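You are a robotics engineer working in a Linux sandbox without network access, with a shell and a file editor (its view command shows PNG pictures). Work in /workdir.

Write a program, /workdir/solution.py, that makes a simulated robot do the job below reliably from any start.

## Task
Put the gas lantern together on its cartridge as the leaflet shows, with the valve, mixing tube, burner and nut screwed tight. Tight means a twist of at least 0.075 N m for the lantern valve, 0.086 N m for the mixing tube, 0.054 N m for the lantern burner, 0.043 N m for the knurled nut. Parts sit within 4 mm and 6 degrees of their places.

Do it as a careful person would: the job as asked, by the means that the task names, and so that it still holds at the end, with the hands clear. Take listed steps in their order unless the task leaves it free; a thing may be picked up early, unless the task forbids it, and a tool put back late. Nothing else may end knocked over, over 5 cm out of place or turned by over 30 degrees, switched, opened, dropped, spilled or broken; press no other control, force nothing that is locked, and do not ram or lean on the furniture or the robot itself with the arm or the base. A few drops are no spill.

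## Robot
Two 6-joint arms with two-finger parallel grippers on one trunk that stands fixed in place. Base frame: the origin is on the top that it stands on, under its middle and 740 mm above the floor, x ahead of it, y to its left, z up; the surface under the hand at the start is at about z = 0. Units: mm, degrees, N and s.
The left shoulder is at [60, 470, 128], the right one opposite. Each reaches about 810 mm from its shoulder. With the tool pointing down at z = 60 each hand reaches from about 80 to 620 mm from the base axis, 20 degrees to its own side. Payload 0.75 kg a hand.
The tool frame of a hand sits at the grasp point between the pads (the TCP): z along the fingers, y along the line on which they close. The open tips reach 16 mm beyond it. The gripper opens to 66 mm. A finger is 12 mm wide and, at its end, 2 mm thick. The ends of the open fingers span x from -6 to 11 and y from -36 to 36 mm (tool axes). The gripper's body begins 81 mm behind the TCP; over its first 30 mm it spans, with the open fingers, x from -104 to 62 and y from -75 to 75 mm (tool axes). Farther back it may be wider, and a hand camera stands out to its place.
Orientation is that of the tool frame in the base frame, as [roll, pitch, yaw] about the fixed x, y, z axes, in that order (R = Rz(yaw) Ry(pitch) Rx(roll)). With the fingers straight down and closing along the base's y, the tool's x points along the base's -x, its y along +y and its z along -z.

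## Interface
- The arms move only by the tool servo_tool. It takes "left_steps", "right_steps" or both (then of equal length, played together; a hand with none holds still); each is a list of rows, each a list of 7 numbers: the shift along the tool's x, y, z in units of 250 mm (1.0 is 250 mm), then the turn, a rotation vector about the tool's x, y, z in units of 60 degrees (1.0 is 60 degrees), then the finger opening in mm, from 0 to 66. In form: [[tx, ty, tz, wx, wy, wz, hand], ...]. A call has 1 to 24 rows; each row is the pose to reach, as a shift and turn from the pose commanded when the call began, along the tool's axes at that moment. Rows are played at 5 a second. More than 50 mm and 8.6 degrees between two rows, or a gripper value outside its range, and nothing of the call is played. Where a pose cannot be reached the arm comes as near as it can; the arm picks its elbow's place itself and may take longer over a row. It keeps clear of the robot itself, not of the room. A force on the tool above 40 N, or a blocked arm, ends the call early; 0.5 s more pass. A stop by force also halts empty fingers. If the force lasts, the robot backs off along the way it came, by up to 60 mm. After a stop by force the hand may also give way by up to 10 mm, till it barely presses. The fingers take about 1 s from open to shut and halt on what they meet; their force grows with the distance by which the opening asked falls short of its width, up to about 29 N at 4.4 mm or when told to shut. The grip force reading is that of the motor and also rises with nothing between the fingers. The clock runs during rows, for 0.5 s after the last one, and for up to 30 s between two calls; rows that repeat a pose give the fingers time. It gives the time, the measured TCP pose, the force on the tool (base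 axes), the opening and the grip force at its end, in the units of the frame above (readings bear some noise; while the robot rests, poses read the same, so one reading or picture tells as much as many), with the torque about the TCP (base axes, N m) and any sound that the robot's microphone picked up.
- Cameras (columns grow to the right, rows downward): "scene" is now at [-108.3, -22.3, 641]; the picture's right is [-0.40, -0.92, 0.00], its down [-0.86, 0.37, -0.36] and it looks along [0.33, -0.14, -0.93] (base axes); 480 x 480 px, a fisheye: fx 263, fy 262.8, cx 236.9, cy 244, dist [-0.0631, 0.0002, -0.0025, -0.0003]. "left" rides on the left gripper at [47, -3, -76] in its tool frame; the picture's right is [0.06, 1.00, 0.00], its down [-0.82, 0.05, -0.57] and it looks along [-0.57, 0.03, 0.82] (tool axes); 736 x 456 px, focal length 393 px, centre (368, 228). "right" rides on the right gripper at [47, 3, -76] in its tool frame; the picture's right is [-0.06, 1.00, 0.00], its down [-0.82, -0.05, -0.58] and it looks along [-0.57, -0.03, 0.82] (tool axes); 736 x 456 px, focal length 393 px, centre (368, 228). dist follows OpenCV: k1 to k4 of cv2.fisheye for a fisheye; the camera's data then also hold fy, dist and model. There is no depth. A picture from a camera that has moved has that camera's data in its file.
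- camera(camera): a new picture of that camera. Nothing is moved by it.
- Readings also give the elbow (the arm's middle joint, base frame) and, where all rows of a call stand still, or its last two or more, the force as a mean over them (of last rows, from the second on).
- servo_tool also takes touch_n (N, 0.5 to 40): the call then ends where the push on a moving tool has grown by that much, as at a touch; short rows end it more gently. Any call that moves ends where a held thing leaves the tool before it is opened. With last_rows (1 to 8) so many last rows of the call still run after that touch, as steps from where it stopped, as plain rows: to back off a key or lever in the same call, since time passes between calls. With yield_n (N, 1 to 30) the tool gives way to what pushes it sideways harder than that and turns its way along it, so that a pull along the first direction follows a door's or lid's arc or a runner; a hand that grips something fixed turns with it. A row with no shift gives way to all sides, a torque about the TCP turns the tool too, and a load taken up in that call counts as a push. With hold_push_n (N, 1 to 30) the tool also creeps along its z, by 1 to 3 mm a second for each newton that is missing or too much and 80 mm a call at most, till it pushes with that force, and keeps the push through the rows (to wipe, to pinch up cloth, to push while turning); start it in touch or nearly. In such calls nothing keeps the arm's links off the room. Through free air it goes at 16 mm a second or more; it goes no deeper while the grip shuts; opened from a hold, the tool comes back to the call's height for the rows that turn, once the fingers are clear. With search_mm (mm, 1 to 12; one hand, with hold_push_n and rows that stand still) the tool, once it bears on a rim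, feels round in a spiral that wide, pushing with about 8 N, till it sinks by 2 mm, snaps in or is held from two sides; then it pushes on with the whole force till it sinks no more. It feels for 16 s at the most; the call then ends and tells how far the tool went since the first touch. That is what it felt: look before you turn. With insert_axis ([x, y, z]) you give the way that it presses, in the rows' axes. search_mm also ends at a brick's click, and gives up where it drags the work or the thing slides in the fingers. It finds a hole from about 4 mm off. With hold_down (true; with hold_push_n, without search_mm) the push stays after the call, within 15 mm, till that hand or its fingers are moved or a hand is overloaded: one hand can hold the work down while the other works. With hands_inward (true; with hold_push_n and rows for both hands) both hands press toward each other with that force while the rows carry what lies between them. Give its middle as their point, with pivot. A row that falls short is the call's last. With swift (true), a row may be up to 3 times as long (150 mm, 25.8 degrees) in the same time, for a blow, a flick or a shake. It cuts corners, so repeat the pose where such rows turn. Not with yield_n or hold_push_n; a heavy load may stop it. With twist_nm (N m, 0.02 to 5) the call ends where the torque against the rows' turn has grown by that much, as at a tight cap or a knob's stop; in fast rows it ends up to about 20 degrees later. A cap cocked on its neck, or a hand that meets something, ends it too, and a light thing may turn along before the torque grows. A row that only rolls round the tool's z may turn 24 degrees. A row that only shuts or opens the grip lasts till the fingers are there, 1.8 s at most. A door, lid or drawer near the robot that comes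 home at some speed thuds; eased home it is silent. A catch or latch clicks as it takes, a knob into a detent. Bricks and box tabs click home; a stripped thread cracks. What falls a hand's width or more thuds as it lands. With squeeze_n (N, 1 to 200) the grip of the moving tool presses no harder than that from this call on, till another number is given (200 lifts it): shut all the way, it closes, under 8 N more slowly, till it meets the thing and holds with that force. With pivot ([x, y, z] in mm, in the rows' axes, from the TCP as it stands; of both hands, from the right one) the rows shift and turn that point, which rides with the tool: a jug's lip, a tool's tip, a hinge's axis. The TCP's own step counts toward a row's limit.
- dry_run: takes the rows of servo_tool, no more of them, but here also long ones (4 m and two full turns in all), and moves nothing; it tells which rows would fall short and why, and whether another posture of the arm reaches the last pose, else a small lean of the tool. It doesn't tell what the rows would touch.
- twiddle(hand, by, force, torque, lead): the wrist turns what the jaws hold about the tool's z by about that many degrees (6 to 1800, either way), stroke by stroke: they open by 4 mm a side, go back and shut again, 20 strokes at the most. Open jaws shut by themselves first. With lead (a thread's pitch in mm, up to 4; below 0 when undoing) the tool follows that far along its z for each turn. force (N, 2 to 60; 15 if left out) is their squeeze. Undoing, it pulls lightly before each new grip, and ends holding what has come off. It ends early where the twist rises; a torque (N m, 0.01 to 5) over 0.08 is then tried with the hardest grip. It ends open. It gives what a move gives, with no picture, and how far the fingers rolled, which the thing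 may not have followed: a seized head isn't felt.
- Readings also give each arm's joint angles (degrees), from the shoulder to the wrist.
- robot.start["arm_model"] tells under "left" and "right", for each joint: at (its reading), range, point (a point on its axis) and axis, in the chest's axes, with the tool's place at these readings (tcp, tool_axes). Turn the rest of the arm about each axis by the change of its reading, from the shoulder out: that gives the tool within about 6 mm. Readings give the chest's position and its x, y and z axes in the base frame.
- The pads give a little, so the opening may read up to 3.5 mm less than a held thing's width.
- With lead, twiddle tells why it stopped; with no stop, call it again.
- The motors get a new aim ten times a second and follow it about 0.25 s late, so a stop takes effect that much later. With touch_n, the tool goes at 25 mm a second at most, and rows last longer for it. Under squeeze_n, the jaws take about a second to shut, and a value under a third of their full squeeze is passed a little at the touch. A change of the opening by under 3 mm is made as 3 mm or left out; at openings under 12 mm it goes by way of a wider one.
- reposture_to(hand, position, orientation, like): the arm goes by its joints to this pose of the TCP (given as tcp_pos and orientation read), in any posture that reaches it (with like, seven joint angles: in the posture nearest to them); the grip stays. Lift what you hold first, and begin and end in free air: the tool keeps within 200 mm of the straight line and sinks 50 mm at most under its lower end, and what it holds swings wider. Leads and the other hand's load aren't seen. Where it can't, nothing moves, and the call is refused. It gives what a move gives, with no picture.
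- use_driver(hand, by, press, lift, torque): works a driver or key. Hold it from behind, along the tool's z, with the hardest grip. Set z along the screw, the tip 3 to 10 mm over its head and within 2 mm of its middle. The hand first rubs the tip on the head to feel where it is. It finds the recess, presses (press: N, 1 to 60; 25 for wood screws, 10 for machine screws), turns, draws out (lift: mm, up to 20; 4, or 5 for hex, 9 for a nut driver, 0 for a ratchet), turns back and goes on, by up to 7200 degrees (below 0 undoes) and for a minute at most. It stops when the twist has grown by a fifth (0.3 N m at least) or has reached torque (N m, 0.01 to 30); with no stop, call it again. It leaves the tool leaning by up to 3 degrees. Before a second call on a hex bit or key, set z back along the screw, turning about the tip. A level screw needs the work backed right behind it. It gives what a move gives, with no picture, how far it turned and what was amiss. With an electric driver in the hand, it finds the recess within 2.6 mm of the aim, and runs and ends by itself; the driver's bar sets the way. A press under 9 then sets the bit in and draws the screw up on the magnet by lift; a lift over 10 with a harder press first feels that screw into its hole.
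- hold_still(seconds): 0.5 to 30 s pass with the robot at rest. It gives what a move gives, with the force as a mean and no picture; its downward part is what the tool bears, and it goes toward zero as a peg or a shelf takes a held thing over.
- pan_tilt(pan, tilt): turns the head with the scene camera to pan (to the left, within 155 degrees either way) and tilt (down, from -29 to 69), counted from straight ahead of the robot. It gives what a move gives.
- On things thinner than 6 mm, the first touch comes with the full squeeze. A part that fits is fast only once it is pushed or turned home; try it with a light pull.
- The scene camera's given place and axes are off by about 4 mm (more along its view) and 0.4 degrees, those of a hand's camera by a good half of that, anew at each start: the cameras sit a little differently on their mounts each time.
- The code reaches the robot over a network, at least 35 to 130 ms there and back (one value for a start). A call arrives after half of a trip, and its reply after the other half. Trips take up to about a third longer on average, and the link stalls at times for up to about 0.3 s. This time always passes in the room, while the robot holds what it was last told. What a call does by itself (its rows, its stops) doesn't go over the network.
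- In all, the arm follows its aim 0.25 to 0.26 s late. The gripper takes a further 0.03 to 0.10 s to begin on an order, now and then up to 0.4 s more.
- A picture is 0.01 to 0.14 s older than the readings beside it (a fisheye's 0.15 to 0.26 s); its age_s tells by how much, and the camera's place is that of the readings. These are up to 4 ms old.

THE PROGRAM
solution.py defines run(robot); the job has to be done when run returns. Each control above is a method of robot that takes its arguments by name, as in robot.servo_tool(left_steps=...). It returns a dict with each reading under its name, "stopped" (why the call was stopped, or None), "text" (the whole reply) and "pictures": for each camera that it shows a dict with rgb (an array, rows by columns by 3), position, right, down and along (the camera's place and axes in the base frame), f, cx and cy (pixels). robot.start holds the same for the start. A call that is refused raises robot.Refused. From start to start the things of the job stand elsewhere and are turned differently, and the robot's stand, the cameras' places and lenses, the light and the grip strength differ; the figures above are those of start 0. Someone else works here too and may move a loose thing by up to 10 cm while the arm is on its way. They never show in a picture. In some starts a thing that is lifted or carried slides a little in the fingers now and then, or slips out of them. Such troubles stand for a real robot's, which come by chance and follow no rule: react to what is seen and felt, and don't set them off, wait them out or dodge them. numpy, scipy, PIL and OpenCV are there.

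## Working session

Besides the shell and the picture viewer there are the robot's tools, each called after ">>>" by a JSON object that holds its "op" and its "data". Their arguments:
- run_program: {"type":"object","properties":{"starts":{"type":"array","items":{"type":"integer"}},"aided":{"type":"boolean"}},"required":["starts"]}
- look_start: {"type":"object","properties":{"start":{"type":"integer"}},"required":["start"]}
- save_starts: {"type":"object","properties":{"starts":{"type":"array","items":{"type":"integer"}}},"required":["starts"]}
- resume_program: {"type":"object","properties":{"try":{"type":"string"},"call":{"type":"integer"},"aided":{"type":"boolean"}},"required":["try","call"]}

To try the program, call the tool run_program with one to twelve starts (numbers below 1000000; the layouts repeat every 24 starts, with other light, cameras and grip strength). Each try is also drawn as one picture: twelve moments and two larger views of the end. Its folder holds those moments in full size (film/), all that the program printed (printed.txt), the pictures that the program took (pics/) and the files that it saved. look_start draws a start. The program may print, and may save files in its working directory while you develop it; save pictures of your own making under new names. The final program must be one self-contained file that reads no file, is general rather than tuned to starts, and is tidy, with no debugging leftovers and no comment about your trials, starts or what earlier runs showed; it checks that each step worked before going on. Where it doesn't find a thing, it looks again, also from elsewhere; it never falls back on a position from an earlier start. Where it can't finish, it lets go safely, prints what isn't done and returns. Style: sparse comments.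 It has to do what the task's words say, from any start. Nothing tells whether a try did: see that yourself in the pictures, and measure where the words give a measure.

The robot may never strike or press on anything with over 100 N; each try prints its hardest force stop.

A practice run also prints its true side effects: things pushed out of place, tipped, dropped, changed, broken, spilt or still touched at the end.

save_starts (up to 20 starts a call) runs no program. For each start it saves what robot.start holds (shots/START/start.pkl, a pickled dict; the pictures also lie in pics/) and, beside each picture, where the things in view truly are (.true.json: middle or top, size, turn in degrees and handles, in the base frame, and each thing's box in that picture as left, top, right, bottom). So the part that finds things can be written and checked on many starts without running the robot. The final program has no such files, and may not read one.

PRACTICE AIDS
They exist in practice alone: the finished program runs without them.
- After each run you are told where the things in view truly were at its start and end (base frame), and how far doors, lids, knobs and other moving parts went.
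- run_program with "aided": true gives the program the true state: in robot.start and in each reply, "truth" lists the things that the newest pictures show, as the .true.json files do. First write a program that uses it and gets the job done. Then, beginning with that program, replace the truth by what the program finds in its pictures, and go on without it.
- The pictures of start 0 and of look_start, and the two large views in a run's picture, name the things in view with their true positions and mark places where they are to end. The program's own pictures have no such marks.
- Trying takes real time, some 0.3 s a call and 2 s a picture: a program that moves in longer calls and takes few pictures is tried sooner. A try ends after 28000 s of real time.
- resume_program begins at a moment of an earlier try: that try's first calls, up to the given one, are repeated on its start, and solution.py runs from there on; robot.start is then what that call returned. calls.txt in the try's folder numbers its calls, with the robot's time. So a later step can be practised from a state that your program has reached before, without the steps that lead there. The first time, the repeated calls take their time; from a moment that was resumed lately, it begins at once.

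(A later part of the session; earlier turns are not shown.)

```bash
cd /workdir && cat src/d_cell.py
```

```text
# ---------------------------------------------------------------- the table

FAINT = ('guard', 'globe')
# What is added to a fit's score: faint edges score low, straight ones are met by chance.
ALLOWANCE = {'guard': .1, 'globe': .19, 'burner': .05, 'holder': -.12}
# Upright cylinders (radius, top) that enclose a part.
TIERS = {'cartridge': [(76, 10), (57, 62), (42, 78), (18, 86), (5, 95)], 'valve': [(36, 26), (16, 30), (8, 44)],
         'holder': [(31, 12), (7, 25)], 'tube': [(14, 28), (7, 55)], 'burner': [(12, 19), (7, 94)],
         'shield': [(33, 3), (11, 14)], 'hood': [(47, 5), (32, 9), (18, 25)]}
# How a part may rest, as the height of its foot, its tilt and its spin; the jet may lie on its holder.
STANDING = (0, 0, 0)
FALLEN = {'valve': [(16, 90, 0)], 'jet': [(5.6, 90, 30), (17.3, 90, 30)], 'tube': [(13.75, 90, 0), (19.8, 106.7, 0)],
          'burner': [(13.8, 96.7, 0)], 'mantle': [(14, 90, 0)], 'guard': [(37.9, 90, 0)], 'globe': [(29.9, 90, 0)],
          'nut': [(12.9, 90, 0)]}
CAPSIZED = {name: [(SHAPES[name].height, 180, 0)] for name in ('seat', 'mantle', 'guard', 'shield', 'hood', 'nut')}
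# Glass may slide along its axis, and the jet spin about it, with little change to their outlines.
STEALTHY = {'globe': spread(z=4.5), 'jet': spread(yaw=15)}
TABLE_EDGE = -62


class Part(Frame):
    def __init__(self, est, name):
        super().__init__(est)
        self.name, self.shape = name, SHAPES[name]
        self.found = self.done = False
        self.leads, self.last, self.misses, self.searches = [], None, 0, 0
        self.tried, self.turned, self.likeness = [], 0., 0.

    @property
    def foot(self):
        return self.T[:3, 3]

    @property
    def middle(self):
        return apply(self.T, self.shape.height / 2 * UP)

    @property
    def lying(self):
        return self.parent is None and abs(self.T[2, 2]) < .5

    @property
    def upended(self):
        return self.parent is None and self.T[2, 2] <= -.5

    @property
    def stance(self):
        """The frame in which it is taken: upright, or along its axis with x down."""
        axis = self.T[:3, 2]
        side = unit(np.cross(UP, axis))
        if self.lying:
            return pose(self.foot, np.c_[np.cross(side, axis), side, axis])
        return pose(self.foot - self.upended * self.shape.height * UP)

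    @property
    def hull(self):
        return np.vstack([CIRCLE * self.shape.radius + z * self.shape.height * UP for z in (0, .5, 1)] + [[0, 0, 0]])

    @property
    def cylinders(self):
        """Upright cylinders (x, y, radius, foot, top) that enclose it."""
        radius, height = self.shape.radius, self.shape.height
        tiers, (x, y, z) = TIERS.get(self.name, [(radius, height)]), self.foot
        if self.lying:
            return [(*apply(self.T, k * height * UP)[:2], tiers[0][0], 0, radius + tiers[0][0]) for k in (.15, .5, .85)]
        return [(x, y, radius, 0, height)] if self.upended else [(x, y, r, z, z + top) for r, top in tiers]

    @property
    def slack(self):
        """How far it may have moved unseen: on the table, on another part or in the fingers."""
        if self.parent is None:
            return np.diag(spread(2, .1, .05, 2))
        if isinstance(self.parent, Part):
            return np.diag(spread(1, 1.5, 1.2, 2))
        lever = np.eye(6)
        lever[:3, 3:] = -skew(self.local[:3, 3] - 14 * UP)
        slack = lever * np.r_[1.5, .3, 1.5, np.radians([.8, 2, .8])]
        # Glass shows too faintly for pictures to tell more than how far it slid down.
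        return np.c_[.15 * slack, np.r_[1.5 * self.local[:3, 2], 0, 0, 0]] if self.name == 'globe' else slack

    def set_down(self, foot, yaw, posture, reach):
        height, tilt, spin = posture
        T = pose(foot * [1, 1, 0] + height * UP, rot(yaw * UP) @ rot([0, tilt * DEG, 0]) @ rot(spin * DEG * UP))
        self.put(None, T, spread(reach, .3, .5, 6) if tilt else spread(reach, .15, .1, 6 * (self.name == 'holder')))

    def shown_by(self, fit):
        """How surely a fit shows this part."""
        return 0. if fit is None else fit.score - 1.2 / np.sqrt(fit.count) + ALLOWANCE.get(self.name, 0)

    def lose(self):
        if self.parent or self.last is None:
            self.last, self.searches = self.middle * [1, 1, 0], 0
        self.found, self.misses, self.leads = False, 0, [(1, self.last)]
        self.set_down(self.last, 0, STANDING, 0)


def seen_as(T, sigma):
    """The covariance, in a camera's axes, of deviations in the axes of T."""
    M = np.kron(np.eye(2), T[:3, :3]) * sigma
    return M @ M.T


def fit_noise(shape, T):
    """What a fitted pose may be off by through the shape's model."""
    sight, size = T[:3, 3] * max(.003, .06 / shape.radius), max(2 * shape.radius, shape.height)
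    noise = np.diag(np.r_[[.08] * 3, [.12 / size] * 3] ** 2)
    noise[:3, :3] += np.outer(sight, sight)
    return noise


def off_mast(P):
    """The least distance of the points from the robot's mast and its foot."""
    x, y, z = P.T
    return min(np.hypot(x + .2 * (z - 80), y).min() - 24, np.linalg.norm(P - [10, 0, 35], axis=1).min() - 50)


def off_cylinders(P, cylinders):
    x, y, radius, foot, top = np.array([(0, 0, 42, 0, 25), *cylinders]).T[:, :, None]
    return np.max([np.hypot(P[:, 0] - x, P[:, 1] - y) - radius, P[:, 2] - top, foot - P[:, 2]], 0).min()


class Cell:
    """The robot and what it knows of the table."""

    def __init__(self, robot):
        self.robot, self.est = robot, Filter()
        self.arms = [Arm(robot, self.est, side) for side in ('left', 'right')]
        self.parts = {name: Part(self.est, name) for name in SHAPES}
        self.cartridge = self.parts['cartridge']
        self.leaflet = self.first = None

    def stack(self):
        return [self.cartridge] + [part for part in self.parts.values() if part.parent is self.cartridge]

    # ---- looking

    def snap(self, arm):
        view = View(self.robot.camera(camera=arm.side)['pictures'][arm.side])
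        doubt = np.trace(self.est.P[arm.slot, arm.slot])
        self.est.loosen(arm.tool.slot, np.r_[[150 * doubt] * 3, [doubt / 2] * 3])
        fingers = Fingers(arm.width)
        T, H = self.est.relative(arm.eye, arm.tool)
        if arm.held is None and arm.width > 15:
            fit = self.best_fit(view, fingers, [(T, H @ self.est.P @ H.T + np.diag(spread(.1, .1, .05, .05) ** 2))])
            if fit and fit.score > .45:
                self.est.absorb(arm.eye, arm.tool, fit, np.diag(spread(.2, .2, .15, .15) ** 2), 40)
        view.cover([apply(inv(arm.eye.local), outline) for outline in fingers.outlines])
        view.maps, view.arm, arm.view = None, arm, view
        return view

    def best_fit(self, view, shape, guesses, others=()):
        """The best fit for any of the guesses, each a pose and its covariance."""
        tries = sorted(((score, start, T, cov) for T, cov in guesses
                        for score, start in scan(view, shape, T, cov, others)), key=lambda t: -t[0])
        fits = [Fit(view, shape, start, T, cov, others) for _, start, T, cov in tries[:5 + len(guesses) // 2]]
        return max((fit for fit in fits if fit.count >= 20), key=lambda fit: fit.merit, default=None)

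    def in_front(self, view, part, T):
        """The known parts that may hide a part at T."""
        back, others = inv(view.arm.eye.T), []
        middle = apply(T, part.shape.height / 2 * UP)
        for other in self.parts.values():
            if other.found and other is not part:
                S = back @ other.T
                centre = apply(S, other.shape.height / 2 * UP)
                sizes = sum(np.hypot(p.shape.radius, p.shape.height / 2) / np.linalg.norm(c)
                            for p, c in ((part, middle), (other, centre)))
                if np.linalg.norm(unit(centre) - unit(middle)) < sizes * 1.2:
                    others.append((other.shape, S))
        return others

    def in_sight(self, view, part, spot=None):
        """The share of a part's edges that the view would show."""
        T = inv(view.arm.eye.T) @ (part.T if spot is None else pose(spot))
        middle = apply(T, part.shape.height / 2 * UP)
        if middle[2] < 40 or np.abs(view.project(middle) / view.size - .5).max() > .75:
            return 0.
        whole = len(view.outline(part.shape, T, 6)[0])
        return view.outline(part.shape, T, 6, self.in_front(view, part, T))[3].sum() / max(whole, 1)

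    def track(self, view, part, fixed=False):
        """Measures a part near where it is expected, which is beyond doubt if fixed; tells whether it was seen."""
        eye, mover, held = view.arm.eye, self.cartridge if part.done else part, part is view.arm.held
        T, H = self.est.relative(eye, part)
        noise, others = fit_noise(part.shape, T), self.in_front(view, part, T)
        cov, slack, scale = H @ self.est.P @ H.T + noise, H[:, mover.slot] @ mover.slack, 1
        fit = self.best_fit(view, part.shape, [(T, cov + slack @ slack.T)], others)
        sure = min(.45, part.likeness - .05) if held and part.name not in FAINT else .45
        if part.shown_by(fit) < .55 and not (fixed or part.name == 'globe' and part.parent):
            swung = [inv(eye.local) @ pose(14 * UP, rot([0, a * DEG, 0])) @ pose(-14 * UP) @ part.local
                     for a in (20, -20) if held]
            guesses = [(S, cov + 12 * slack @ slack.T) for S in [T] + swung]
            far = self.best_fit(view.halved(), part.shape, guesses, others)
            far = far and self.best_fit(view, part.shape, [(far.T, cov + slack @ slack.T)], others)
            if part.shown_by(far) > sure + .02 and (fit is None or far.score > fit.score + .06):
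                fit, scale = far, 3.5
        # A load is known to be there, so faint edges will do if they lie just where they should.
        faint = part.shown_by(fit) < (.28 if part.done else .33)
        if faint and not (held and part.shown_by(fit) > .15):
            return False
        if not self.est.absorb(eye, part, fit, noise, 10 if faint else 25):
            if fixed or faint or part.shown_by(fit) < sure or part.done and fit.count < 60:
                return False
            self.est.loosen(mover.slot, scale * mover.slack)
            self.est.absorb(eye, part, fit, noise)
        part.misses = 0
        if held:
            part.likeness = max(part.shown_by(fit), .36)
        return True

    def catch_up(self, view, part):
        """Tries whether a part has made a move that most of its edges do not show."""
        T, H = self.est.relative(view.arm.eye, part)
        way, slack, others = STEALTHY[part.name], H[:, part.slot] @ part.slack, self.in_front(view, part, T)
        cov = H @ self.est.P @ H.T + fit_noise(part.shape, T) + slack @ slack.T
        fits = [self.best_fit(view, part.shape, [(T @ moved(np.eye(4), k * way), cov)], others)
                for k in (0, 1, -1, -2, -3)]
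        if all(fits):
            best = max(fits, key=lambda fit: fit.score + .05 * (fit is fits[0]))
            k = way @ gap(inv(T) @ best.T, np.eye(4)) / (way @ way)
            if best.score > .27 and abs(k) > .4:
                log('   CAUGHT UP', part.name, k, [round(f.score, 2) for f in fits])  #D
                part.rest = part.rest @ moved(np.eye(4), k * way)

    def discover(self, view, part, spots):
        """Looks for a part on the table near any of the spots; one that was lost may have fallen over."""
        eye, half, lost = view.arm.eye, part.shape.height / 2, part.last is not None
        standing, lying = [STANDING] + CAPSIZED.get(part.name, []) * lost, FALLEN.get(part.name, []) * lost

        def guess(spot, yaw, posture, reach):
            part.set_down(spot - half * np.sin(posture[1] * DEG) * toward(yaw), yaw, posture, reach)
            T, H = self.est.relative(eye, part)
            return T, H @ self.est.P @ H.T + fit_noise(part.shape, T)

        def place(fit):
            T = eye.T @ fit.T
            tilt = np.arccos(T[2, 2].clip(-1, 1)) / DEG
            posture = min(standing + lying, key=lambda p: abs(p[0] - T[2, 3]) + abs(p[1] - tilt))
            return apply(T, half * UP), bearing(T[:, 2 if posture in lying else 0]), posture

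        ways = [*product(np.radians(range(0, 180, 20 if part.name == 'holder' else 180)), standing),
                *product(np.radians(range(0, 360, 15)), lying[:1])]
        part.found = False
        fit = self.best_fit(view.greens() if part.name == 'globe' else view, part.shape,
                            [guess(spot, *way, 14) for spot, way in product(spots, ways)])
        if fit and (lost or part.name == 'globe'):
            spot, yaw, posture = place(fit)
            yaws = yaw + np.radians([0, 6, -6, 180, 174, 186])
            ways = product(yaws, lying) if posture in lying else product([yaw], standing)
            guesses = [guess(spot, *way, 3) for way in ways]
            fit = self.best_fit(view, part.shape, guesses, self.in_front(view, part, fit.T))
        part.likeness = part.shown_by(fit)
        if part.likeness < max(.46 - .05 * (part.searches + lost), .37) or fit.share < .6 or fit.count < 25:
            return False
        guess(*place(fit), 28)
        rivals, spot = self.rivals(part.middle, part), part.middle * [1, 1, 0]
        if any(other.likeness > part.likeness for other in rivals) or self.screened(view, spot) or spot[0] < TABLE_EDGE:
            return False
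        part.found = self.est.absorb(eye, part, fit, fit_noise(part.shape, fit.T), 40)
        for other in rivals:
            other.found = not part.found
        return part.found

    def screened(self, view, spot):
        """Tells whether the mast or the leaflet stands between the camera and a spot."""
        return self.room(np.linspace(spot + 10 * UP, view.arm.eye.T[:3, 3], 30), []) < 0

    def rivals(self, spot, part):
        """The other parts on the table that leave no room for this one at a spot."""
        radius = part.shape.radius - (7 if part.last is None else 15)
        return [other for other in self.parts.values() if other.found and other.parent is None and other is not part
                and {part.name, other.name} != {'jet', 'holder'}
                and np.linalg.norm((other.middle - spot)[:2]) < other.shape.radius + radius]

    def overview(self, parts):
        """Ranks the places where the scene camera may show each of the parts."""
        view = View(self.robot.camera(camera='scene')['pictures']['scene'])
        back, self.first = inv(view.given), self.first or view
        table = np.median(view.tint(apply(back, np.mgrid[0:400:15, -400:400:15, :1].reshape(3, -1).T)), 0)
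        if self.leaflet is None:
            self.leaflet = find_leaflet(view, table)
        tiles = [np.array([x, y, 0.]) for x in range(-25, 480, 70) for y in range(-490, 491, 70)]
        lantern = self.stack() if self.cartridge.found else []
        screens = self.obstacles(*(part for part in self.parts.values() if part not in lantern))
        news = [(strength, spot) for strength, spot in novelties(view, self.first, table)
                if off_cylinders(np.linspace(spot + 10 * UP, view.given[:3, 3], 80), screens) > 6]
        for part in parts:
            leads = []
            for tile, yaw in product(tiles, range(0, 90, 30 if part.name == 'holder' else 90)):
                T = back @ pose(tile, rot(yaw * DEG * UP))
                leads += [(score - .15 * off_colour(view, part.name, S, table), (view.given @ S)[:3, 3] * [1, 1, 0])
                          for score, S in scan(view, part.shape, T, seen_as(back, np.array([17, 16, 0, 0, 0, 0])))]
            if part.last is not None:
                leads = [(score + (.1 if np.linalg.norm(spot - part.last) < 125 else -.15), spot)
                         for score, spot in leads]
                leads += [(.35 + strength - np.linalg.norm(spot - part.last) / 1200, spot) for strength, spot in news]
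                fair = sorted(score for score, _ in leads)[-8]
                leads += [(fair, part.last + 56 * spot) for spot in [0 * UP, *CIRCLE[::2], *1.75 * CIRCLE[1::2]]]
            part.leads = []
            for score, spot in sorted(leads, key=lambda lead: -lead[0]):
                if (spot[0] > TABLE_EDGE and self.room(spot[None] + 12 * UP, []) > 3
                        and all(np.linalg.norm(spot - other) > 28 for _, other in part.leads)):
                    part.leads.append((score, spot))

    def survey(self, parts):
        """Looks at the best leads with the hands till the parts are found."""
        for _ in range(7 + len(parts)):
            for part in parts:
                part.leads = [(score, spot) for score, spot in part.leads
                              if all(other.likeness < .5 for other in self.rivals(spot, part))]
            missing = sorted((part for part in parts if part.leads and not part.found), key=lambda p: -p.leads[0][0])
            if not missing:
                break
            part, tried = missing[0], missing[0].leads[0]
            height, spins = part.shape.height, np.roll([0, 40, -40, 80, -80], -part.searches)
            for arm in sorted(self.arms, key=lambda arm: np.linalg.norm(tried[1] - arm.shoulder)):
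                if not arm.held and self.face(arm, tried[1] + height / 2 * UP, 215 + height / 3, spins):
                    view = self.snap(arm)
                    self.refresh(view)
                    for other in missing:
                        self.check_leads(view, other)
                    break
            part.leads = [lead for lead in part.leads if lead is not tried]

    def check_leads(self, view, part):
        back = inv(view.arm.eye.T)
        near = [lead for lead in part.leads[:40] if np.linalg.norm(apply(back, lead[1])) < 360
                and self.in_sight(view, part, lead[1]) > (.8 if part.last is None else .55)][:5]
        if near and not self.discover(view, part, [spot for _, spot in near]):
            part.leads = [(score - .1 * any(spot is s for _, s in near), spot) for score, spot in part.leads]
            part.leads.sort(key=lambda lead: -lead[0])

    def refresh(self, view, but=None):
        """Measures the known parts on the table that the view shows well; notes those that are gone."""
        for part in self.parts.values():
            if part.found and part.parent is None and part is not but:
                distance, share = np.linalg.norm(part.foot - view.arm.eye.T[:3, 3]), self.in_sight(view, part)
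                if distance < 380 and share > .6 and not self.screened(view, part.foot) and not self.track(view, part):
                    part.misses += distance < 330 and share > .8
                    if part.misses > 1:
                        log('GONE', part.name)  #D
                        part.lose()

    def calibrate(self, arm):
        """Looks at the cartridge from several sides to learn the arm's errors."""
        part, seen = self.cartridge, 0
        for spin, lean, opening in ((0, 0, 66), (65, 0, 50), (-65, 0, 40), (0, 22, 60), (30, 10, 66), (-30, 10, 66)):
            if seen == 4 or not (part.found or part.leads):
                break
            spot = part.foot if part.found else part.leads[0][1]
            if not self.face(arm, spot + 60 * UP, 250, [spin], [lean, lean + 15], opening):
                continue
            view = self.snap(arm)
            if (part.found and self.track(view, part)) or self.discover(view, part, [spot]):
                seen += 1
            elif len(part.leads) > 1 and spin < 0:
                part.leads.pop(0)
        if seen < 3:
            raise Trouble('the cartridge was not found')
        arm.calibrated = True

    # ---- moving

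    def obstacles(self, *ignored):
        """Upright cylinders around everything that stands about."""
        rows = [(*arm.shoulder[:2], radius, 0, top) for arm in self.arms for radius, top in ((100, 45), (60, 165))]
        for part in self.parts.values():
            if part in ignored or any(part is arm.held for arm in self.arms):
                continue
            if part.found:
                rows += part.cylinders
            elif part.leads:
                rows.append((*part.leads[0][1][:2], part.shape.radius + 12, 0, part.shape.height))
        return rows

    def room(self, P, obstacles):
        """The least distance of the points from the obstacles, the mast and the leaflet."""
        least = min(off_cylinders(P, obstacles), off_mast(P))
        if self.leaflet is not None:
            x, y, z = apply(inv(self.leaflet), P).T
            least = min(least, np.max([np.abs(x) - 218, .45 * z - .89 * y - 8, y - 200, z - 272], 0).min())
        return least

    def elbow_room(self, arm, q, hull, obstacles):
        """The room of the forearm, and that by which the robot, going by its readings, keeps the hand off the mast."""
        T, P, _ = arm.chain(q)
        limbs = np.vstack([np.linspace(P[2], P[4], 10), np.linspace(P[4], apply(T, -150 * UP), 3)])
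        return min(self.room(limbs, obstacles) - 40, off_mast(apply(T, hull)))

    def clearance(self, arm, q, hull, obstacles):
        P = apply(arm.at(q), hull)
        return min(self.room(P, obstacles), P[:, 2].min(), self.elbow_room(arm, q, hull, obstacles))

    def hull(self, arm, opening=None):
        """Points that outline a hand with its load, in the tool frame."""
        if arm.held is None:
            return arm.body(opening)
        return np.vstack([arm.body(arm.width), apply(arm.held.local, arm.held.hull)])

    def travel(self, arm, T, opening=None):
        for other in self.arms:
            if other is not arm:
                self.park(other)
        self.go(arm, T, opening)

    def go(self, arm, T, opening=None):
        """Takes the hand to T through free air, by the way that leaves most room."""
        goal = arm.solve(T)
        if goal is None:
            raise Trouble('out of reach')
        hull, obstacles = self.hull(arm, max(arm.opening, opening or 0)), self.obstacles()

        def stations(q):
            S = arm.at(q)
            inward, level = -toward(arm.radial(S[:3, 3])), max(arm.at(arm.q)[2, 3], T[2, 3]) + 20 - S[2, 3]
            shifts = [up * UP + back * inward for up, back in
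                      ((50, 0), (110, 0), (level, 0), (0, 110), (50, 130), (180, 0), (110, 200))] + [-90 * S[:3, 2]]
            vias = [arm.solve(pose(shift) @ S, q) for shift in shifts]
            return [[]] + [[via] for via in vias if via is not None]

        def length(path):
            return sum(np.abs(b - a)[:5].max() for a, b in zip(path, path[1:]))

        ends, best = [(self.clearance(arm, q, hull, obstacles), q) for q in (arm.q, goal)], (-np.inf, None)
        for path in sorted(([arm.q] + a + b + [goal] for a, b in product(stations(arm.q), stations(goal))), key=length):
            way = np.vstack([np.linspace(a, b, int(np.abs(b - a).max() / (3 * DEG)) + 2)[1:]
                             for a, b in zip(path, path[1:])])
            spare = np.inf
            for q in way:
                wanted = min(35, *(room + 60 * np.abs(q - end)[:5].max() for room, end in ends))
                spare = min(spare, self.clearance(arm, q, hull, obstacles) - wanted)
                if spare < best[0]:
                    break
            if spare > best[0]:
                best = (spare, path)
            if spare > -3:
                break
        path = best[1]
        ease = goal + (path[-2] - goal) * min(.5, 1.2 * DEG / np.abs(path[-2] - goal).max(initial=1e-6))
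        arm.parked = False
        log('   travel spare %.0f via %d' % (best[0], len(path) - 2))  #D
        arm.follow([via for via in path[1:-1] for _ in range(2)] + [ease, goal], opening)

    def park(self, arm):
        if not arm.parked:
            self.go(arm, pose(arm.shoulder * [1, 1, 0] + [190, 0, 250], hand_axes(0)))
            arm.parked = True

    def face(self, arm, point, distance, spins, leans=(0, 15, 30), opening=66):
        """Takes the camera to where it shows a point between the fingers; tells whether there is such a place."""
        hull, obstacles = self.hull(arm, opening), self.obstacles()
        for extra, lean, spin in product((0, 45, 90), leans, spins):
            R = hand_axes(arm.radial(point) + spin * DEG, lean * DEG)
            T = pose(point - R @ (arm.eye.local[:3, 3] + (distance + extra) * np.array([-.42, 0, .91])), R)
            q = arm.solve(T)
            if q is not None and self.clearance(arm, q, hull, obstacles) > 22 and apply(T, hull)[:, 2].min() > 110:
                self.travel(arm, T, opening)
                return True
        return False
```

```bash
cd /workdir && sed -n 1,300p src/e_job.py
```

```text
# ---------------------------------------------------------------- the job

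class Hold:
    """The finger tips take a part at the height tips, side and past from its axis, and then read width.

    They come from above, on a slant that begins shy short of that place. A part that is upside down is then tipped
    over by the angle flip.
    """

    def __init__(self, tips, width, opening, side=0., past=0., shy=0., squeeze=200, leans=(0, 15, 30, 45), flip=0):
        self.tips, self.width, self.opening, self.side, self.past, self.shy = tips, width, opening, side, past, shy
        self.squeeze, self.leans, self.flip = squeeze, np.radians(leans), flip * DEG

    def tool(self, stance, heading, lean):
        R, corner = hand_axes(heading, lean), 7.5 if lean >= 0 else -1.7
        x, depth = corner * abs(np.sin(lean)), np.clip(abs(lean) / DEG - 55, 0, 24) / 8
        height = (self.tips if abs(lean) < 120 * DEG else 5.5) + (corner - x) * np.sin(lean)
        place = height * UP + self.past * np.sign(lean) * toward(heading)
        return stance @ pose(place + R @ [-x, self.side, depth - 16], R)

    def run_up(self, part, T):
        """The shift from the tool pose T to where the open fingers are clear of the part."""
        return headroom(part, T) * UP - self.shy * unit(T[:3, 2] * [1, 1, 0])


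class Step:
    """Where a part goes.

    It is centred on the part onto. Its foot has to find its way in at the heights gates, comes to lie at rest and
    ends at home, down a thread of 1 mm pitch if twist (N m) is to make it tight.
    """

    def __init__(self, onto, gates, rest, home=None, twist=0.):
        self.onto, self.gates, self.rest, self.home, self.twist = onto, gates, rest, home or rest, twist
        self.turns = self.rest - self.home


LEAFLET = {
    'valve': Step('cartridge', [95], 89.2, 86, .075),
    'jet': Step('valve', [129.5], 120.5),
    'seat': Step('valve', [141.5, 129.5], 116.3),
    'tube': Step('valve', [141.5, 129.5], 122.4, 119.2, .086),
    'burner': Step('tube', [174], 168.4, 165.2, .054),
    'mantle': Step('burner', [259], 184),
    'guard': Step('seat', [130.5, 124.5], 118.7),
    'globe': Step('seat', [190.5, 124.8], 118.7),
    'shield': Step('burner', [259], 218.8),
    'hood': Step('burner', [259], 224.2),
    'nut': Step('burner', [259], 256, 249.3, .043),
}
UPRIGHT = {
    'valve': Hold(32.5, 14.9, 30), 'jet': Hold(10, 11.2, 26), 'seat': Hold(9.5, 1.5, 16, side=40.9),
    'tube': Hold(9, 26.6, 42), 'burner': Hold(6, 23, 40), 'mantle': Hold(10, 27.3, 42, squeeze=4),
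    'guard': Hold(61, 3, 16, side=36.2, leans=(45, 55, 65)),
    'globe': Hold(77, 58.5, 66, shy=24, squeeze=20, leans=(15, 30, 45, 55, 65)),
    'shield': Hold(5.5, 20.7, 38), 'hood': Hold(15, 35, 52), 'nut': Hold(5, 25, 40),
}
STEEP = (58, 72, -58, -70)
LYING = {
    'valve': Hold(33, 14.9, 28, leans=STEEP), 'jet': Hold(10.5, 11.7, 22, leans=STEEP),
    'tube': Hold(32, 13.2, 28, leans=STEEP), 'burner': Hold(4, 23, 38, leans=STEEP),
    'mantle': Hold(9, 27.3, 42, squeeze=4, leans=STEEP),
    'guard': Hold(58, 3, 22, side=36.2, past=9, shy=38, leans=(45, 56, -45, -58)),
    'globe': Hold(80, 58.5, 66, squeeze=20, leans=STEEP), 'nut': Hold(2, 25, 38, leans=STEEP),
}
UPENDED = {
    'seat': Hold(9, 33.5, 42, side=25.2, leans=(30, -30), flip=115),
    'mantle': Hold(9, 27.3, 42, squeeze=4, leans=(55, -35), flip=90),
    'guard': Hold(61, 3, 16, side=36.2, leans=(45, 55, 65), flip=90),
    'shield': Hold(3.5, 61.5, 66, past=-12, shy=25, leans=(55, -36), flip=115),
    'nut': Hold(9, 25, 40, leans=(55, -35), flip=100),
}
FEELERS = [0 * UP, 0 * UP, *1.7 * CIRCLE[[0, 6, 2, 8, 4, 10]], *3.2 * CIRCLE[[1, 7, 3, 9, 5, 11]]]


def hold_of(part):
    holds = LYING if part.lying else UPENDED if part.upended else UPRIGHT
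    if part.name not in holds:
        raise Trouble('it lies upside down, where the fingers cannot take it')
    return holds[part.name]


def headroom(part, T):
    """How far above the tool pose T open fingers are clear of a part."""
    return max(apply(part.T, part.hull)[:, 2].max() - apply(T, 16 * UP)[2] + 8, 20)


class Job(Cell):
    def __init__(self, robot):
        super().__init__(robot)
        self.jet, self.holder = self.parts['jet'], self.parts['holder']
        self.refound = False
        self.stow_jet()

    def stow_jet(self):
        self.jet.put(self.holder, pose(4 * UP), spread(.1, .2, .3))

    def top(self):
        return max(part.foot[2] + part.shape.height for part in self.stack())

    def axis(self, part, z):
        """The point at the height z on the axis that a part is to be centred on."""
        base = self.parts[LEAFLET[part.name].onto]
        return apply(base.T, (z - base.foot[2]) * UP)

    def over_lantern(self, part):
        return np.linalg.norm((part.foot - self.cartridge.foot)[:2]) < 22

    # ---- planning

    def best_heading(self, arm, part, stance, lean, lift, near, headings=None):
        """The best rating and heading with which the arm can hold a part at stance, and lift above it."""
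        hold, radial, best = hold_of(part), arm.radial(stance[:3, 3]), (-np.inf, None)
        hull, obstacles, everything = arm.body(hold.opening), self.obstacles(part, *near), self.obstacles(part)
        hand, bend = hull[:, 2] < -30, (30 if part.lying else 16) * DEG
        for heading in radial + np.arange(-165, 166, 15) * DEG if headings is None else headings:
            T = hold.tool(stance, heading, lean)
            P, away = apply(T, hull), lift * UP if lift else hold.run_up(part, T)
            room = min(P[hand, 2].min(), *(self.room(P + k * away, obstacles) for k in (0, .5, 1)))
            rating = -3 * abs(wrap(heading_of(T) - radial)) - 6 * abs(lean)
            if room < -4 * part.lying or P[:, 2].min() < -1 or min(room, 22) + rating <= best[0]:
                continue
            ends = [arm.solve(T), arm.solve(pose(away) @ T)]
            if off_cylinders(P[hand], everything) < 3 or any(q is None for q in ends):
                continue
            spare = min(self.elbow_room(arm, q, hull, everything) for q in ends)
            strain = max(6 * abs(q[3]) + 20 * max(40 * DEG - q[2], 0) + 50 * max(bend - abs(q[4]), 0) for q in ends)
            # The robot keeps the hand's body away from the arm's own foot.
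            strain += max(178 - np.linalg.norm((apply(T, -100 * UP) - arm.shoulder)[:2]), 0)
            if spare > 0:
                best = max(best, (min(room, spare, 22) + rating - strain - 15 * (ends[0][4] * ends[1][4] < 0), heading))
        return best

    def plan(self, part, onward=True):
        """The arm that is to take a part, its lean, and its headings at the part and onward at the lantern; or None."""
        step, best = LEAFLET[part.name], (-np.inf, None)
        on_holder = part is self.jet and part.middle[2] > 11
        near = self.stack() if part.parent is self.cartridge else [self.holder] if on_holder else []
        leans = hold_of(part).leans
        if part.lying and not onward:
            # The guard can only be entered at an end, so it is then taken at its foot.
            steep = np.radians([90, -90, 115, -115, 65, -65])
            leans = np.pi * np.sign(leans) - leans if part.name == 'guard' else steep
        for arm, lean in product(self.arms, leans):
            headings, there = None, (0, None)
            if part.lying:
                headings = np.pi * (lean < 0) + np.radians([0] if part is self.jet else [0, 14, -14])
            elif part is self.jet:
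                headings = bearing(part.T[:, 0]) + np.arange(6) * np.pi / 3
            if onward:
                there = self.best_heading(arm, part, pose(self.axis(part, step.home)), lean,
                                          self.top() - step.home + 16, self.stack())
            if there[0] + 22 > best[0]:
                here = self.best_heading(arm, part, part.stance, lean, None, near, headings)
                rating = here[0] + there[0] - 3 * part.tried.count((arm, lean)) ** 2
                rating -= 8 * (lean > 0) if part.lying else 6 * (step.twist * lean > 0)
                if rating > best[0]:
                    best = (rating, (arm, lean, here[1], there[1]))
        if best[1]: log('plan', part.name, '%.1f' % best[0], best[1][0].side, np.degrees(best[1][1:3 + onward]), 'lying' * int(part.lying))  #D
        return best[1]

    def holding(self, arm, foot, heading):
        """The tool pose that has the held part upright at foot."""
        local = arm.held.local
        up = local[:3, 2]
        side = unit(np.array([0, 1., 0]) - up[1] * up)
        R = rot(heading * UP) @ np.array([np.cross(side, up), side, up])
        return pose(foot - R @ local[:3, 3], R)

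    def marks(self, view):
        """The firm parts of the lantern that a view shows best, each with its share in sight."""
        shares = [(self.in_sight(view, part), part) for part in self.stack()
                  if part is self.cartridge or part.done and part.name not in FAINT]
        return sorted((pair for pair in shares if pair[0] > .15), key=lambda pair: -pair[0])[:3]

    def vantage(self, arm, T, heading):
        """A pose beside T from which the camera shows the lantern past the load; another one after each miss."""
        now, goal, choices = arm.q, arm.solve(T), [(-np.inf, T)]
        hull, obstacles = self.hull(arm), self.obstacles()
        nods = (0, 25) if T[2, 0] < -.75 else (0,)
        for nod, distance, turn in product(nods, (25, 70, 130, 200), (0, 40, -40, 80, -80)):
            distance += arm.held.shape.radius
            S = pose(nod * UP - distance * toward(heading + turn * DEG)) @ T @ pose(R=rot([0, nod * DEG, 0]))
            q = arm.solve(S)
            if q is None or q[4] * goal[4] < 0 or abs(q[3] - goal[3]) > 1:
                continue
            if self.clearance(arm, q, hull, obstacles) > 10:
                arm.q = q
                rating = min(sum(share for share, _ in self.marks(arm.view)), 1.3) - distance / 250 - nod / 80
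                arm.q = now
                choices.append((rating, S))
        choices.sort(key=lambda choice: -choice[0])
        log('   vantage %.2f' % choices[0][0], choices[0][1][:3, 3] - T[:3, 3], arm.held.misses)  #D
        return choices[arm.held.misses % len(choices)][1]

    # ---- taking

    def watch(self, arm, part):
        """Measures a part and the lantern in a new picture; tells for each whether it was seen."""
        view, held, lantern = self.snap(arm), False, False
        if part is arm.held:
            if part.name in STEALTHY:
                self.catch_up(view, part)
            caged = part.name == 'globe' and part.foot[2] < LEAFLET['globe'].gates[0]
            self.est.loosen(part.slot, .2 * part.slack * (not caged))
            held = caged or self.track(view, part)
        for _, mark in self.marks(view):
            lantern |= self.track(view, mark, lantern)
        if part is self.jet and part is not arm.held:
            self.catch_up(view, part)
        return held if part is arm.held else self.track(view, part), lantern

    def straddle(self, arm, part, heading, lean):
        """Brings the open fingers down around a part."""
        hold, sought = hold_of(part), self.holder if part.parent is self.holder else part
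        away = hold.run_up(part, hold.tool(part.stance, heading, lean))

        def aim(shift, back=0):
            return arm.within_reach(pose(shift) @ hold.tool(part.stance, heading, lean) @ pose(-back * UP))

        self.travel(arm, aim(away, 40), hold.opening)
        self.refresh(self.confirm(arm, sought), sought)
        arm.glide(aim(away), 8)
        self.confirm(arm, sought)
        log('   hover miss', gap(arm.at(arm.q), aim(away))[:3])  #D
        if np.linalg.norm(gap(arm.at(arm.q), aim(away))[:2]) > (hold.opening - hold.width) / 6:
            arm.poise(aim(away), 14 * UP, tries=2)
        arm.glide(aim(5 * UP), 5)
        log('   down miss', gap(arm.at(arm.q), aim(5 * UP))[:3])  #D

    def confirm(self, arm, part):
        """Measures a part that is about to be taken; gives the view."""
        view = self.snap(arm)
        if not self.track(view, part):
            self.withdraw(arm, 50)
            self.doubt(arm, part)
            raise Trouble('it is not where it was')
        return view

    def doubt(self, arm, part):
        """Has a part that was missed looked for again."""
        if part.parent is self.cartridge:
            self.inspect(arm, part)
        else:
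            part.lose()

    def close_on(self, arm, part, heading, lean):
        hold = arm.hold = hold_of(part)
        T = hold.tool(part.stance, heading, lean)
        for tolerance in (3.5, 3.5, 3.5, 4.5, 4.5, np.inf):
            arm.poise(T, 14 * UP)
            arm.sink(arm.above(T))
            arm.ease()
            if abs(arm.above(T)) < tolerance:
                arm.grip(0, 7, squeeze_n=hold.squeeze)
                if abs(arm.above(T)) < tolerance + 1:
                    break
                log('   regrip', arm.above(T))  #D
                arm.grip(hold.opening)
        log('   closed', gap(arm.at(arm.q), T)[:3], 'width', arm.width)  #D
        if abs(arm.width - hold.width) > 2.5:
            arm.grip(hold.opening)
            self.withdraw(arm, headroom(part, T) + 20)
            self.doubt(arm, part)
            raise Trouble('the fingers did not get hold of it')
        on_corners = part is self.jet and arm.width > 12
        held = inv(arm.tool.T) @ part.stance @ pose(R=rot((heading + on_corners * 30 * DEG) * UP))
        if part.upended:
            held = held @ pose(part.shape.height * UP, rot([np.pi, 0, 0]))
        held[1, 3] = -hold.side
        part.put(arm.tool, held, .6 * spread(1, 1, 1, 1))
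        self.est.loosen(part.slot, .7 * part.slack)
        part.found, arm.held, arm.grasp = True, part, arm.width

    def take(self, part):
        """Picks a part up; gives the arm that holds it."""
        plan = self.plan(part, onward=not part.upended)
        if part.lying and (plan is None or part.tried.count(plan[:2]) > 1):
            plan = self.plan(part, onward=False) or plan
        if not plan:
            raise Trouble('no arm can take it to the lantern')
        arm, lean, heading, arm.heading = plan
        part.tried.append((arm, lean))
        self.straddle(arm, part, heading, lean)
        self.close_on(arm, part, heading, lean)
        if self.over_lantern(part):
            self.lift_off(arm)
        else:
            arm.taken = arm.at(arm.q)
            arm.glide(raised(arm.taken, 13))
            arm.glide(arm.within_reach(raised(arm.taken, 13) @ pose(-25 * UP)))
        self.track(self.snap(arm), part)
        log('held', part.local[:3, 3], np.degrees(np.arcsin(part.local[:2, 2])), 'width', arm.width, tru(part.name))  #D
        checkpoint(self, part.name + '_held')  #D
        if arm.heading is None:
            self.lay_out(arm, arm.hold.flip * np.sign(lean))
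            raise Trouble('it had fallen awkwardly and was laid down elsewhere')
        return arm
```

```bash
cd /workdir && sed -n 300,600p src/e_job.py
```

```text
        return arm

    def withdraw(self, arm, distance):
        arm.glide(arm.within_reach(arm.at(arm.q) @ pose(-distance * UP)))

    def lift_off(self, arm):
        """Raises a load above the lantern."""
        arm.glide(arm.within_reach(raised(arm.at(arm.q), max(self.top() + 12 - arm.held.foot[2], 1))))

    def put_back(self, arm):
        """Sets a load down where it was taken."""
        part = arm.held
        self.travel(arm, arm.within_reach(raised(arm.taken, 20) @ pose(-25 * UP)))
        arm.glide(raised(arm.taken, 20))
        arm.glide(raised(arm.taken, 5), 4)
        arm.poise(arm.taken, 14 * UP, tries=2)
        arm.sink(arm.above(arm.taken), 1)
        self.leave(arm)
        part.lose()

    def lay_out(self, arm, flip):
        """Lays a load down in the open, tipped by flip, with its top toward the arm as nearly as can be."""
        part, obstacles, hull, best = arm.held, self.obstacles(), self.hull(arm), -np.inf
        T = arm.taken @ pose(R=rot([0, flip, 0]))
        if flip:
            T = raised(T, -min(apply(T, hull)[:, 2].min(), apply(T, arm.body(arm.width))[:, 2].min() - 5))
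        was = T @ part.local
        centred = pose(apply(was, part.shape.height / 2 * UP) * [-1, -1, 0]) @ T
        for reach, radial, turn in product((360, 320, 400, 460), range(-90, 91, 10), range(0, 360, 30)):
            spot, yaw = arm.shoulder * [1, 1, 0] + reach * toward(radial * DEG), (radial + turn) * DEG
            T = pose(spot, rot((yaw - bearing(was[:, 2])) * UP)) @ centred
            room = self.room(np.vstack([apply(T, hull), spot + 50 * UP + 110 * toward(yaw)]), obstacles)
            rating = min(room, 60) - abs(turn - 190) / 5
            if rating > best and 50 < spot[0] < 380 and abs(spot[1]) < 380:
                ends = [arm.solve(raised(T, z)) for z in (0, 30)]
                if all(q is not None and self.elbow_room(arm, q, hull, obstacles) > 0 for q in ends):
                    best, arm.taken = rating, T
        log('   lay_out %.0f' % best, arm.taken[:3, 3], arm.taken[:3, 2], arm.solve(arm.taken) / DEG)  #D
        self.put_back(arm)

    # ---- placing

    def lower(self, arm, part):
        """Brings the held part down the lantern's axis till it rests."""
        step, shift = LEAFLET[part.name], FEELERS[0]

        def aim(z):
            return self.holding(arm, self.axis(part, z) + shift, arm.heading)

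        self.travel(arm, self.vantage(arm, arm.within_reach(aim(self.top() + 14)), arm.heading))
        held, lantern = self.watch(arm, part)
        show(self, arm, 'vantage %s %s' % (held, lantern))  #D
        if not (held or part.name in FAINT):
            part.misses += 1
            raise Trouble('it is not seen in the hand')
        if not (lantern or self.refound):
            self.cartridge.lose()
            self.refound = True
            raise Trouble('the lantern is not where it was')
        self.lift_off(arm)
        arm.glide(arm.within_reach(aim(self.top() + 11)))
        for gate in step.gates:
            through = max(gate - 4.5, (gate + step.rest) / 2)
            if part.foot[2] > gate + 16:
                arm.glide(aim(gate + 6), 6)
            for shift in FEELERS:
                self.watch(arm, part)
                arm.poise(aim(gate), part.local[:3, 3])
                arm.sink(part.foot[2] - max(gate - 7.5, step.rest), 1)
                show(self, arm, 'gate')  #D
                if abs(arm.width - arm.grasp) > 2:
                    raise Trouble('it was wrenched in the fingers')
                if part.foot[2] < through:
                    break
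                arm.glide(aim(gate + 5))
            else:
                raise Trouble('it does not go on')
        if not (self.watch(arm, part)[0] or part.name in FAINT) or part.foot[2] > through + 1:
            raise Trouble('it slid in the fingers')
        if part.foot[2] > step.rest + 12:
            shift = FEELERS[0]
            arm.glide(aim(step.rest + 6), 6)
            arm.poise(aim(step.rest), part.local[:3, 3], tries=1)
        arm.sink(max(part.foot[2] - step.rest, 0), 2.5)
        part.turned, self.refound = 0., False
        show(self, arm, 'rests')  #D

    def release(self, arm, z=None):
        """Opens the fingers on the part, which then counts to the lantern, at the height z if that is known."""
        part = arm.held
        T, arm.held = inv(self.cartridge.T) @ part.T, None
        foot = (z or T[2, 3]) * UP if np.hypot(*T[:2, 3]) < 22 else T[:3, 3]
        play = 1.2 if part.name in FAINT else .3
        part.put(self.cartridge, pose(foot, rot(bearing(T[:, 0]) * UP)), spread(play, 1.5, .6))
        self.est.loosen(self.cartridge.slot, spread(.7))
        arm.ease(fully=True)
        arm.grip(arm.hold.opening)

    def leave(self, arm):
        clear = min(arm.held.shape.height - arm.hold.tips, 50) + 22
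        self.release(arm)
        self.withdraw(arm, clear)

    def stroke(self, arm, part):
        """Turns the held part on; tells whether it got 'tight', 'slips' at the thread's end, or is still 'free'."""
        step = LEAFLET[part.name]
        pace = (9 if part.turned < step.turns - 1.4 else 4) * DEG
        # Under a harder push the fingers would creep down the short nut onto the hood.
        push = 2.5 if part.name == 'nut' and part.turned > 1 else 6
        arm.sink(0, push)
        while arm.rolled < 147 * DEG and arm.roll(150 * DEG - arm.rolled, pace, twist_nm=.06):
            # Pressing keeps the cartridge from turning along.
            arm.sink(0, 14)
            firm, twists = arm.roll(13 * DEG, DEG, twist_nm=max(1.25 * step.twist, .06)), []
            arm.sink(0, 14)
            for _ in range(3):
                arm.roll(1.2 * DEG)
                twists.append(arm.twist())
            show(self, arm, 'twists %s %s lag %.2f' % (firm, np.array(twists) * 1e3, (arm.aim - arm.q)[5] / DEG))  #D
            if firm and max(twists) > step.twist + .025:
                return 'tight'
            if np.mean(twists) > .065:
                return 'slips'
            arm.ease()
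            arm.sink(0, push)
        show(self, arm, 'stroke lag %.2f' % ((arm.aim - arm.q)[5] / DEG))  #D
        return 'free'

    def screw(self, arm, part):
        """Turns a part that rests on its thread clockwise till it is tight; gives the arm that did it."""
        step, results = LEAFLET[part.name], []
        if arm.held and not (np.abs(part.local[:2, 2]).max() < 1.5 * DEG and abs(part.local[0, 3]) < 2):
            self.leave(arm)
        if not arm.held:
            _, heading, arm = max(((*self.best_heading(arm, part, part.stance, 0, 6, self.stack()), arm)
                                   for arm in self.arms), key=lambda choice: choice[0])
            if heading is None:
                raise Trouble('no arm can turn it')
            self.straddle(arm, part, heading, 0)
            self.close_on(arm, part, heading, 0)
        while True:
            begin, z = arm.rolled, part.foot[2]
            try:
                results.append(self.stroke(arm, part))
            finally:
                turns = (arm.rolled - begin) / (2 * np.pi)
                part.turned += turns
                self.release(arm, max(z - turns, step.home))
            # A stop before the thread's end has to be met again with a new grip.
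            needed = 1 if part.turned > step.turns - .8 else 2
            tight = results[-needed:] == ['tight'] * needed or results.count('slips') == 3
            log('   turned %.2f of %.1f' % (part.turned, step.turns), results[-1])  #D
            if tight or len(results) > step.turns + 6:
                break
            arm.roll(-168 * DEG - arm.rolled)
            self.watch(arm, part)
            log('   now at', part.local[:3, 3], tru(part.name), tru('cartridge'))  #D
            self.close_on(arm, part, heading_of(arm.at(arm.q)), 0)
        self.withdraw(arm, min(part.shape.height - arm.hold.tips, 50) + 22)
        if not tight:
            raise Trouble('it does not get tight')
        return arm

    def sits(self, part, top):
        """Tells whether a part is known to be on the lantern's axis, between its home and the height top."""
        T = part.local
        return (part.parent is self.cartridge and LEAFLET[part.name].home - 2.6 < T[2, 3] < top + 2.6
                and np.hypot(*T[:2, 3]) < 3.2 and T[2, 2] > np.cos(4 * DEG))

    def inspect(self, arm, part):
        """Looks at a part on the lantern, from other sides too if need be; tells whether it is home."""
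        step, seen = LEAFLET[part.name], False
        for spins in (None, (0, 25, -25), (45, 25), (-45, -25)):
            distance = 165 + self.top() - part.middle[2] + part.shape.radius / 2
            if spins is None or self.face(arm, part.middle, distance, spins, (15, 30, 45, 60)):
                if self.watch(arm, part)[0]:
                    seen = True
                    log('inspect', part.local[:3, 3] - step.home * UP, np.degrees(part.local[:2, 2]), tru(part.name), tru('cartridge'))  #D
                    if self.sits(part, step.home):
                        return True
        if not seen:
            part.lose()
        return False

    # ---- the whole

    def search(self, needed):
        """Looks for all parts that are not known, if one of them is needed now or has hardly been looked for."""
        missing = [part for part in self.parts.values() if not part.found and part.parent is None
                   and not (part is self.holder and self.jet.done)]
        if not any(part in needed or part.searches < 2 for part in missing):
            return
        for arm in self.arms:
            self.park(arm)
        self.overview(missing)
        for arm in self.arms:
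            if not arm.calibrated:
                self.calibrate(arm)
        self.survey([part for part in missing if part.name != 'globe'])
        self.survey([part for part in missing if part.name == 'globe'])
        for part in missing:
            part.searches += 1
        if self.jet in missing and not self.jet.found and self.jet.searches > 1:
            # It may have dropped back into its holder.
            self.stow_jet()
        state(self)  #D

    def mount(self, part):
        step = LEAFLET[part.name]
        self.search([self.cartridge, part, part.parent])
        if not self.cartridge.found:
            raise Trouble('the cartridge was not found')
        if not (self.holder if part.parent is self.holder else part).found:
            raise Trouble('it was not found')
        arm = next((arm for arm in self.arms if arm.held), None)
        if self.sits(part, step.rest):
            arm = part.tried[-1][0]
        else:
            arm = arm or self.take(part)
            self.lower(arm, part)
            if not step.twist:
                self.leave(arm)
        if step.twist:
            arm = self.screw(arm, part)
        if not self.inspect(arm, part):
            raise Trouble('it does not sit right')
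        part.done = True

    def recover(self, afresh):
        """Frees the hands after a step has failed; a load that is still held is put back if afresh."""
        for arm in self.arms:
            part = arm.held
            if part is None:
                continue
            over = self.over_lantern(part)
            if arm.width > max(arm.grasp - 5, arm.grasp / 2):
                arm.grasp = arm.width
                if over:
                    self.lift_off(arm)
                if afresh or arm.heading is None:
                    self.put_back(arm)
                continue
            self.leave(arm)
            if over:
                part.put(self.cartridge, pose(LEAFLET[part.name].rest * UP), spread(.5, 1.5, .6))
                self.inspect(arm, part)
            else:
                part.lose()

    def assemble(self, part):
        """Mounts a part, trying again after each trouble."""
        for attempt in range(10):
            try:
                if attempt:
                    self.recover(attempt % 3 == 0 and part is not self.jet)
                self.mount(part)
                checkpoint(self, part.name)  #D
                return
            except Trouble as trouble:
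                print('%s: %s' % (part.name, trouble))
                trouble_seen(self, part.name, trouble)  #D

    def finish(self):
        """Lets go of what is still held and takes the hands away."""
        for _ in range(3):
            try:
                self.recover(True)
                for arm in self.arms:
                    self.park(arm)
                return
            except Trouble as trouble:
                print('clearing up: %s' % trouble)

    def work(self):
        for name in LEAFLET:
            if not self.parts[name].done:
                self.assemble(self.parts[name])
            if not self.parts[name].done:
                break
        self.finish()
        left = [name for name in LEAFLET if not self.parts[name].done]
        print('Not done: ' + ', '.join(left) if left else 'The lantern is put together.')
```

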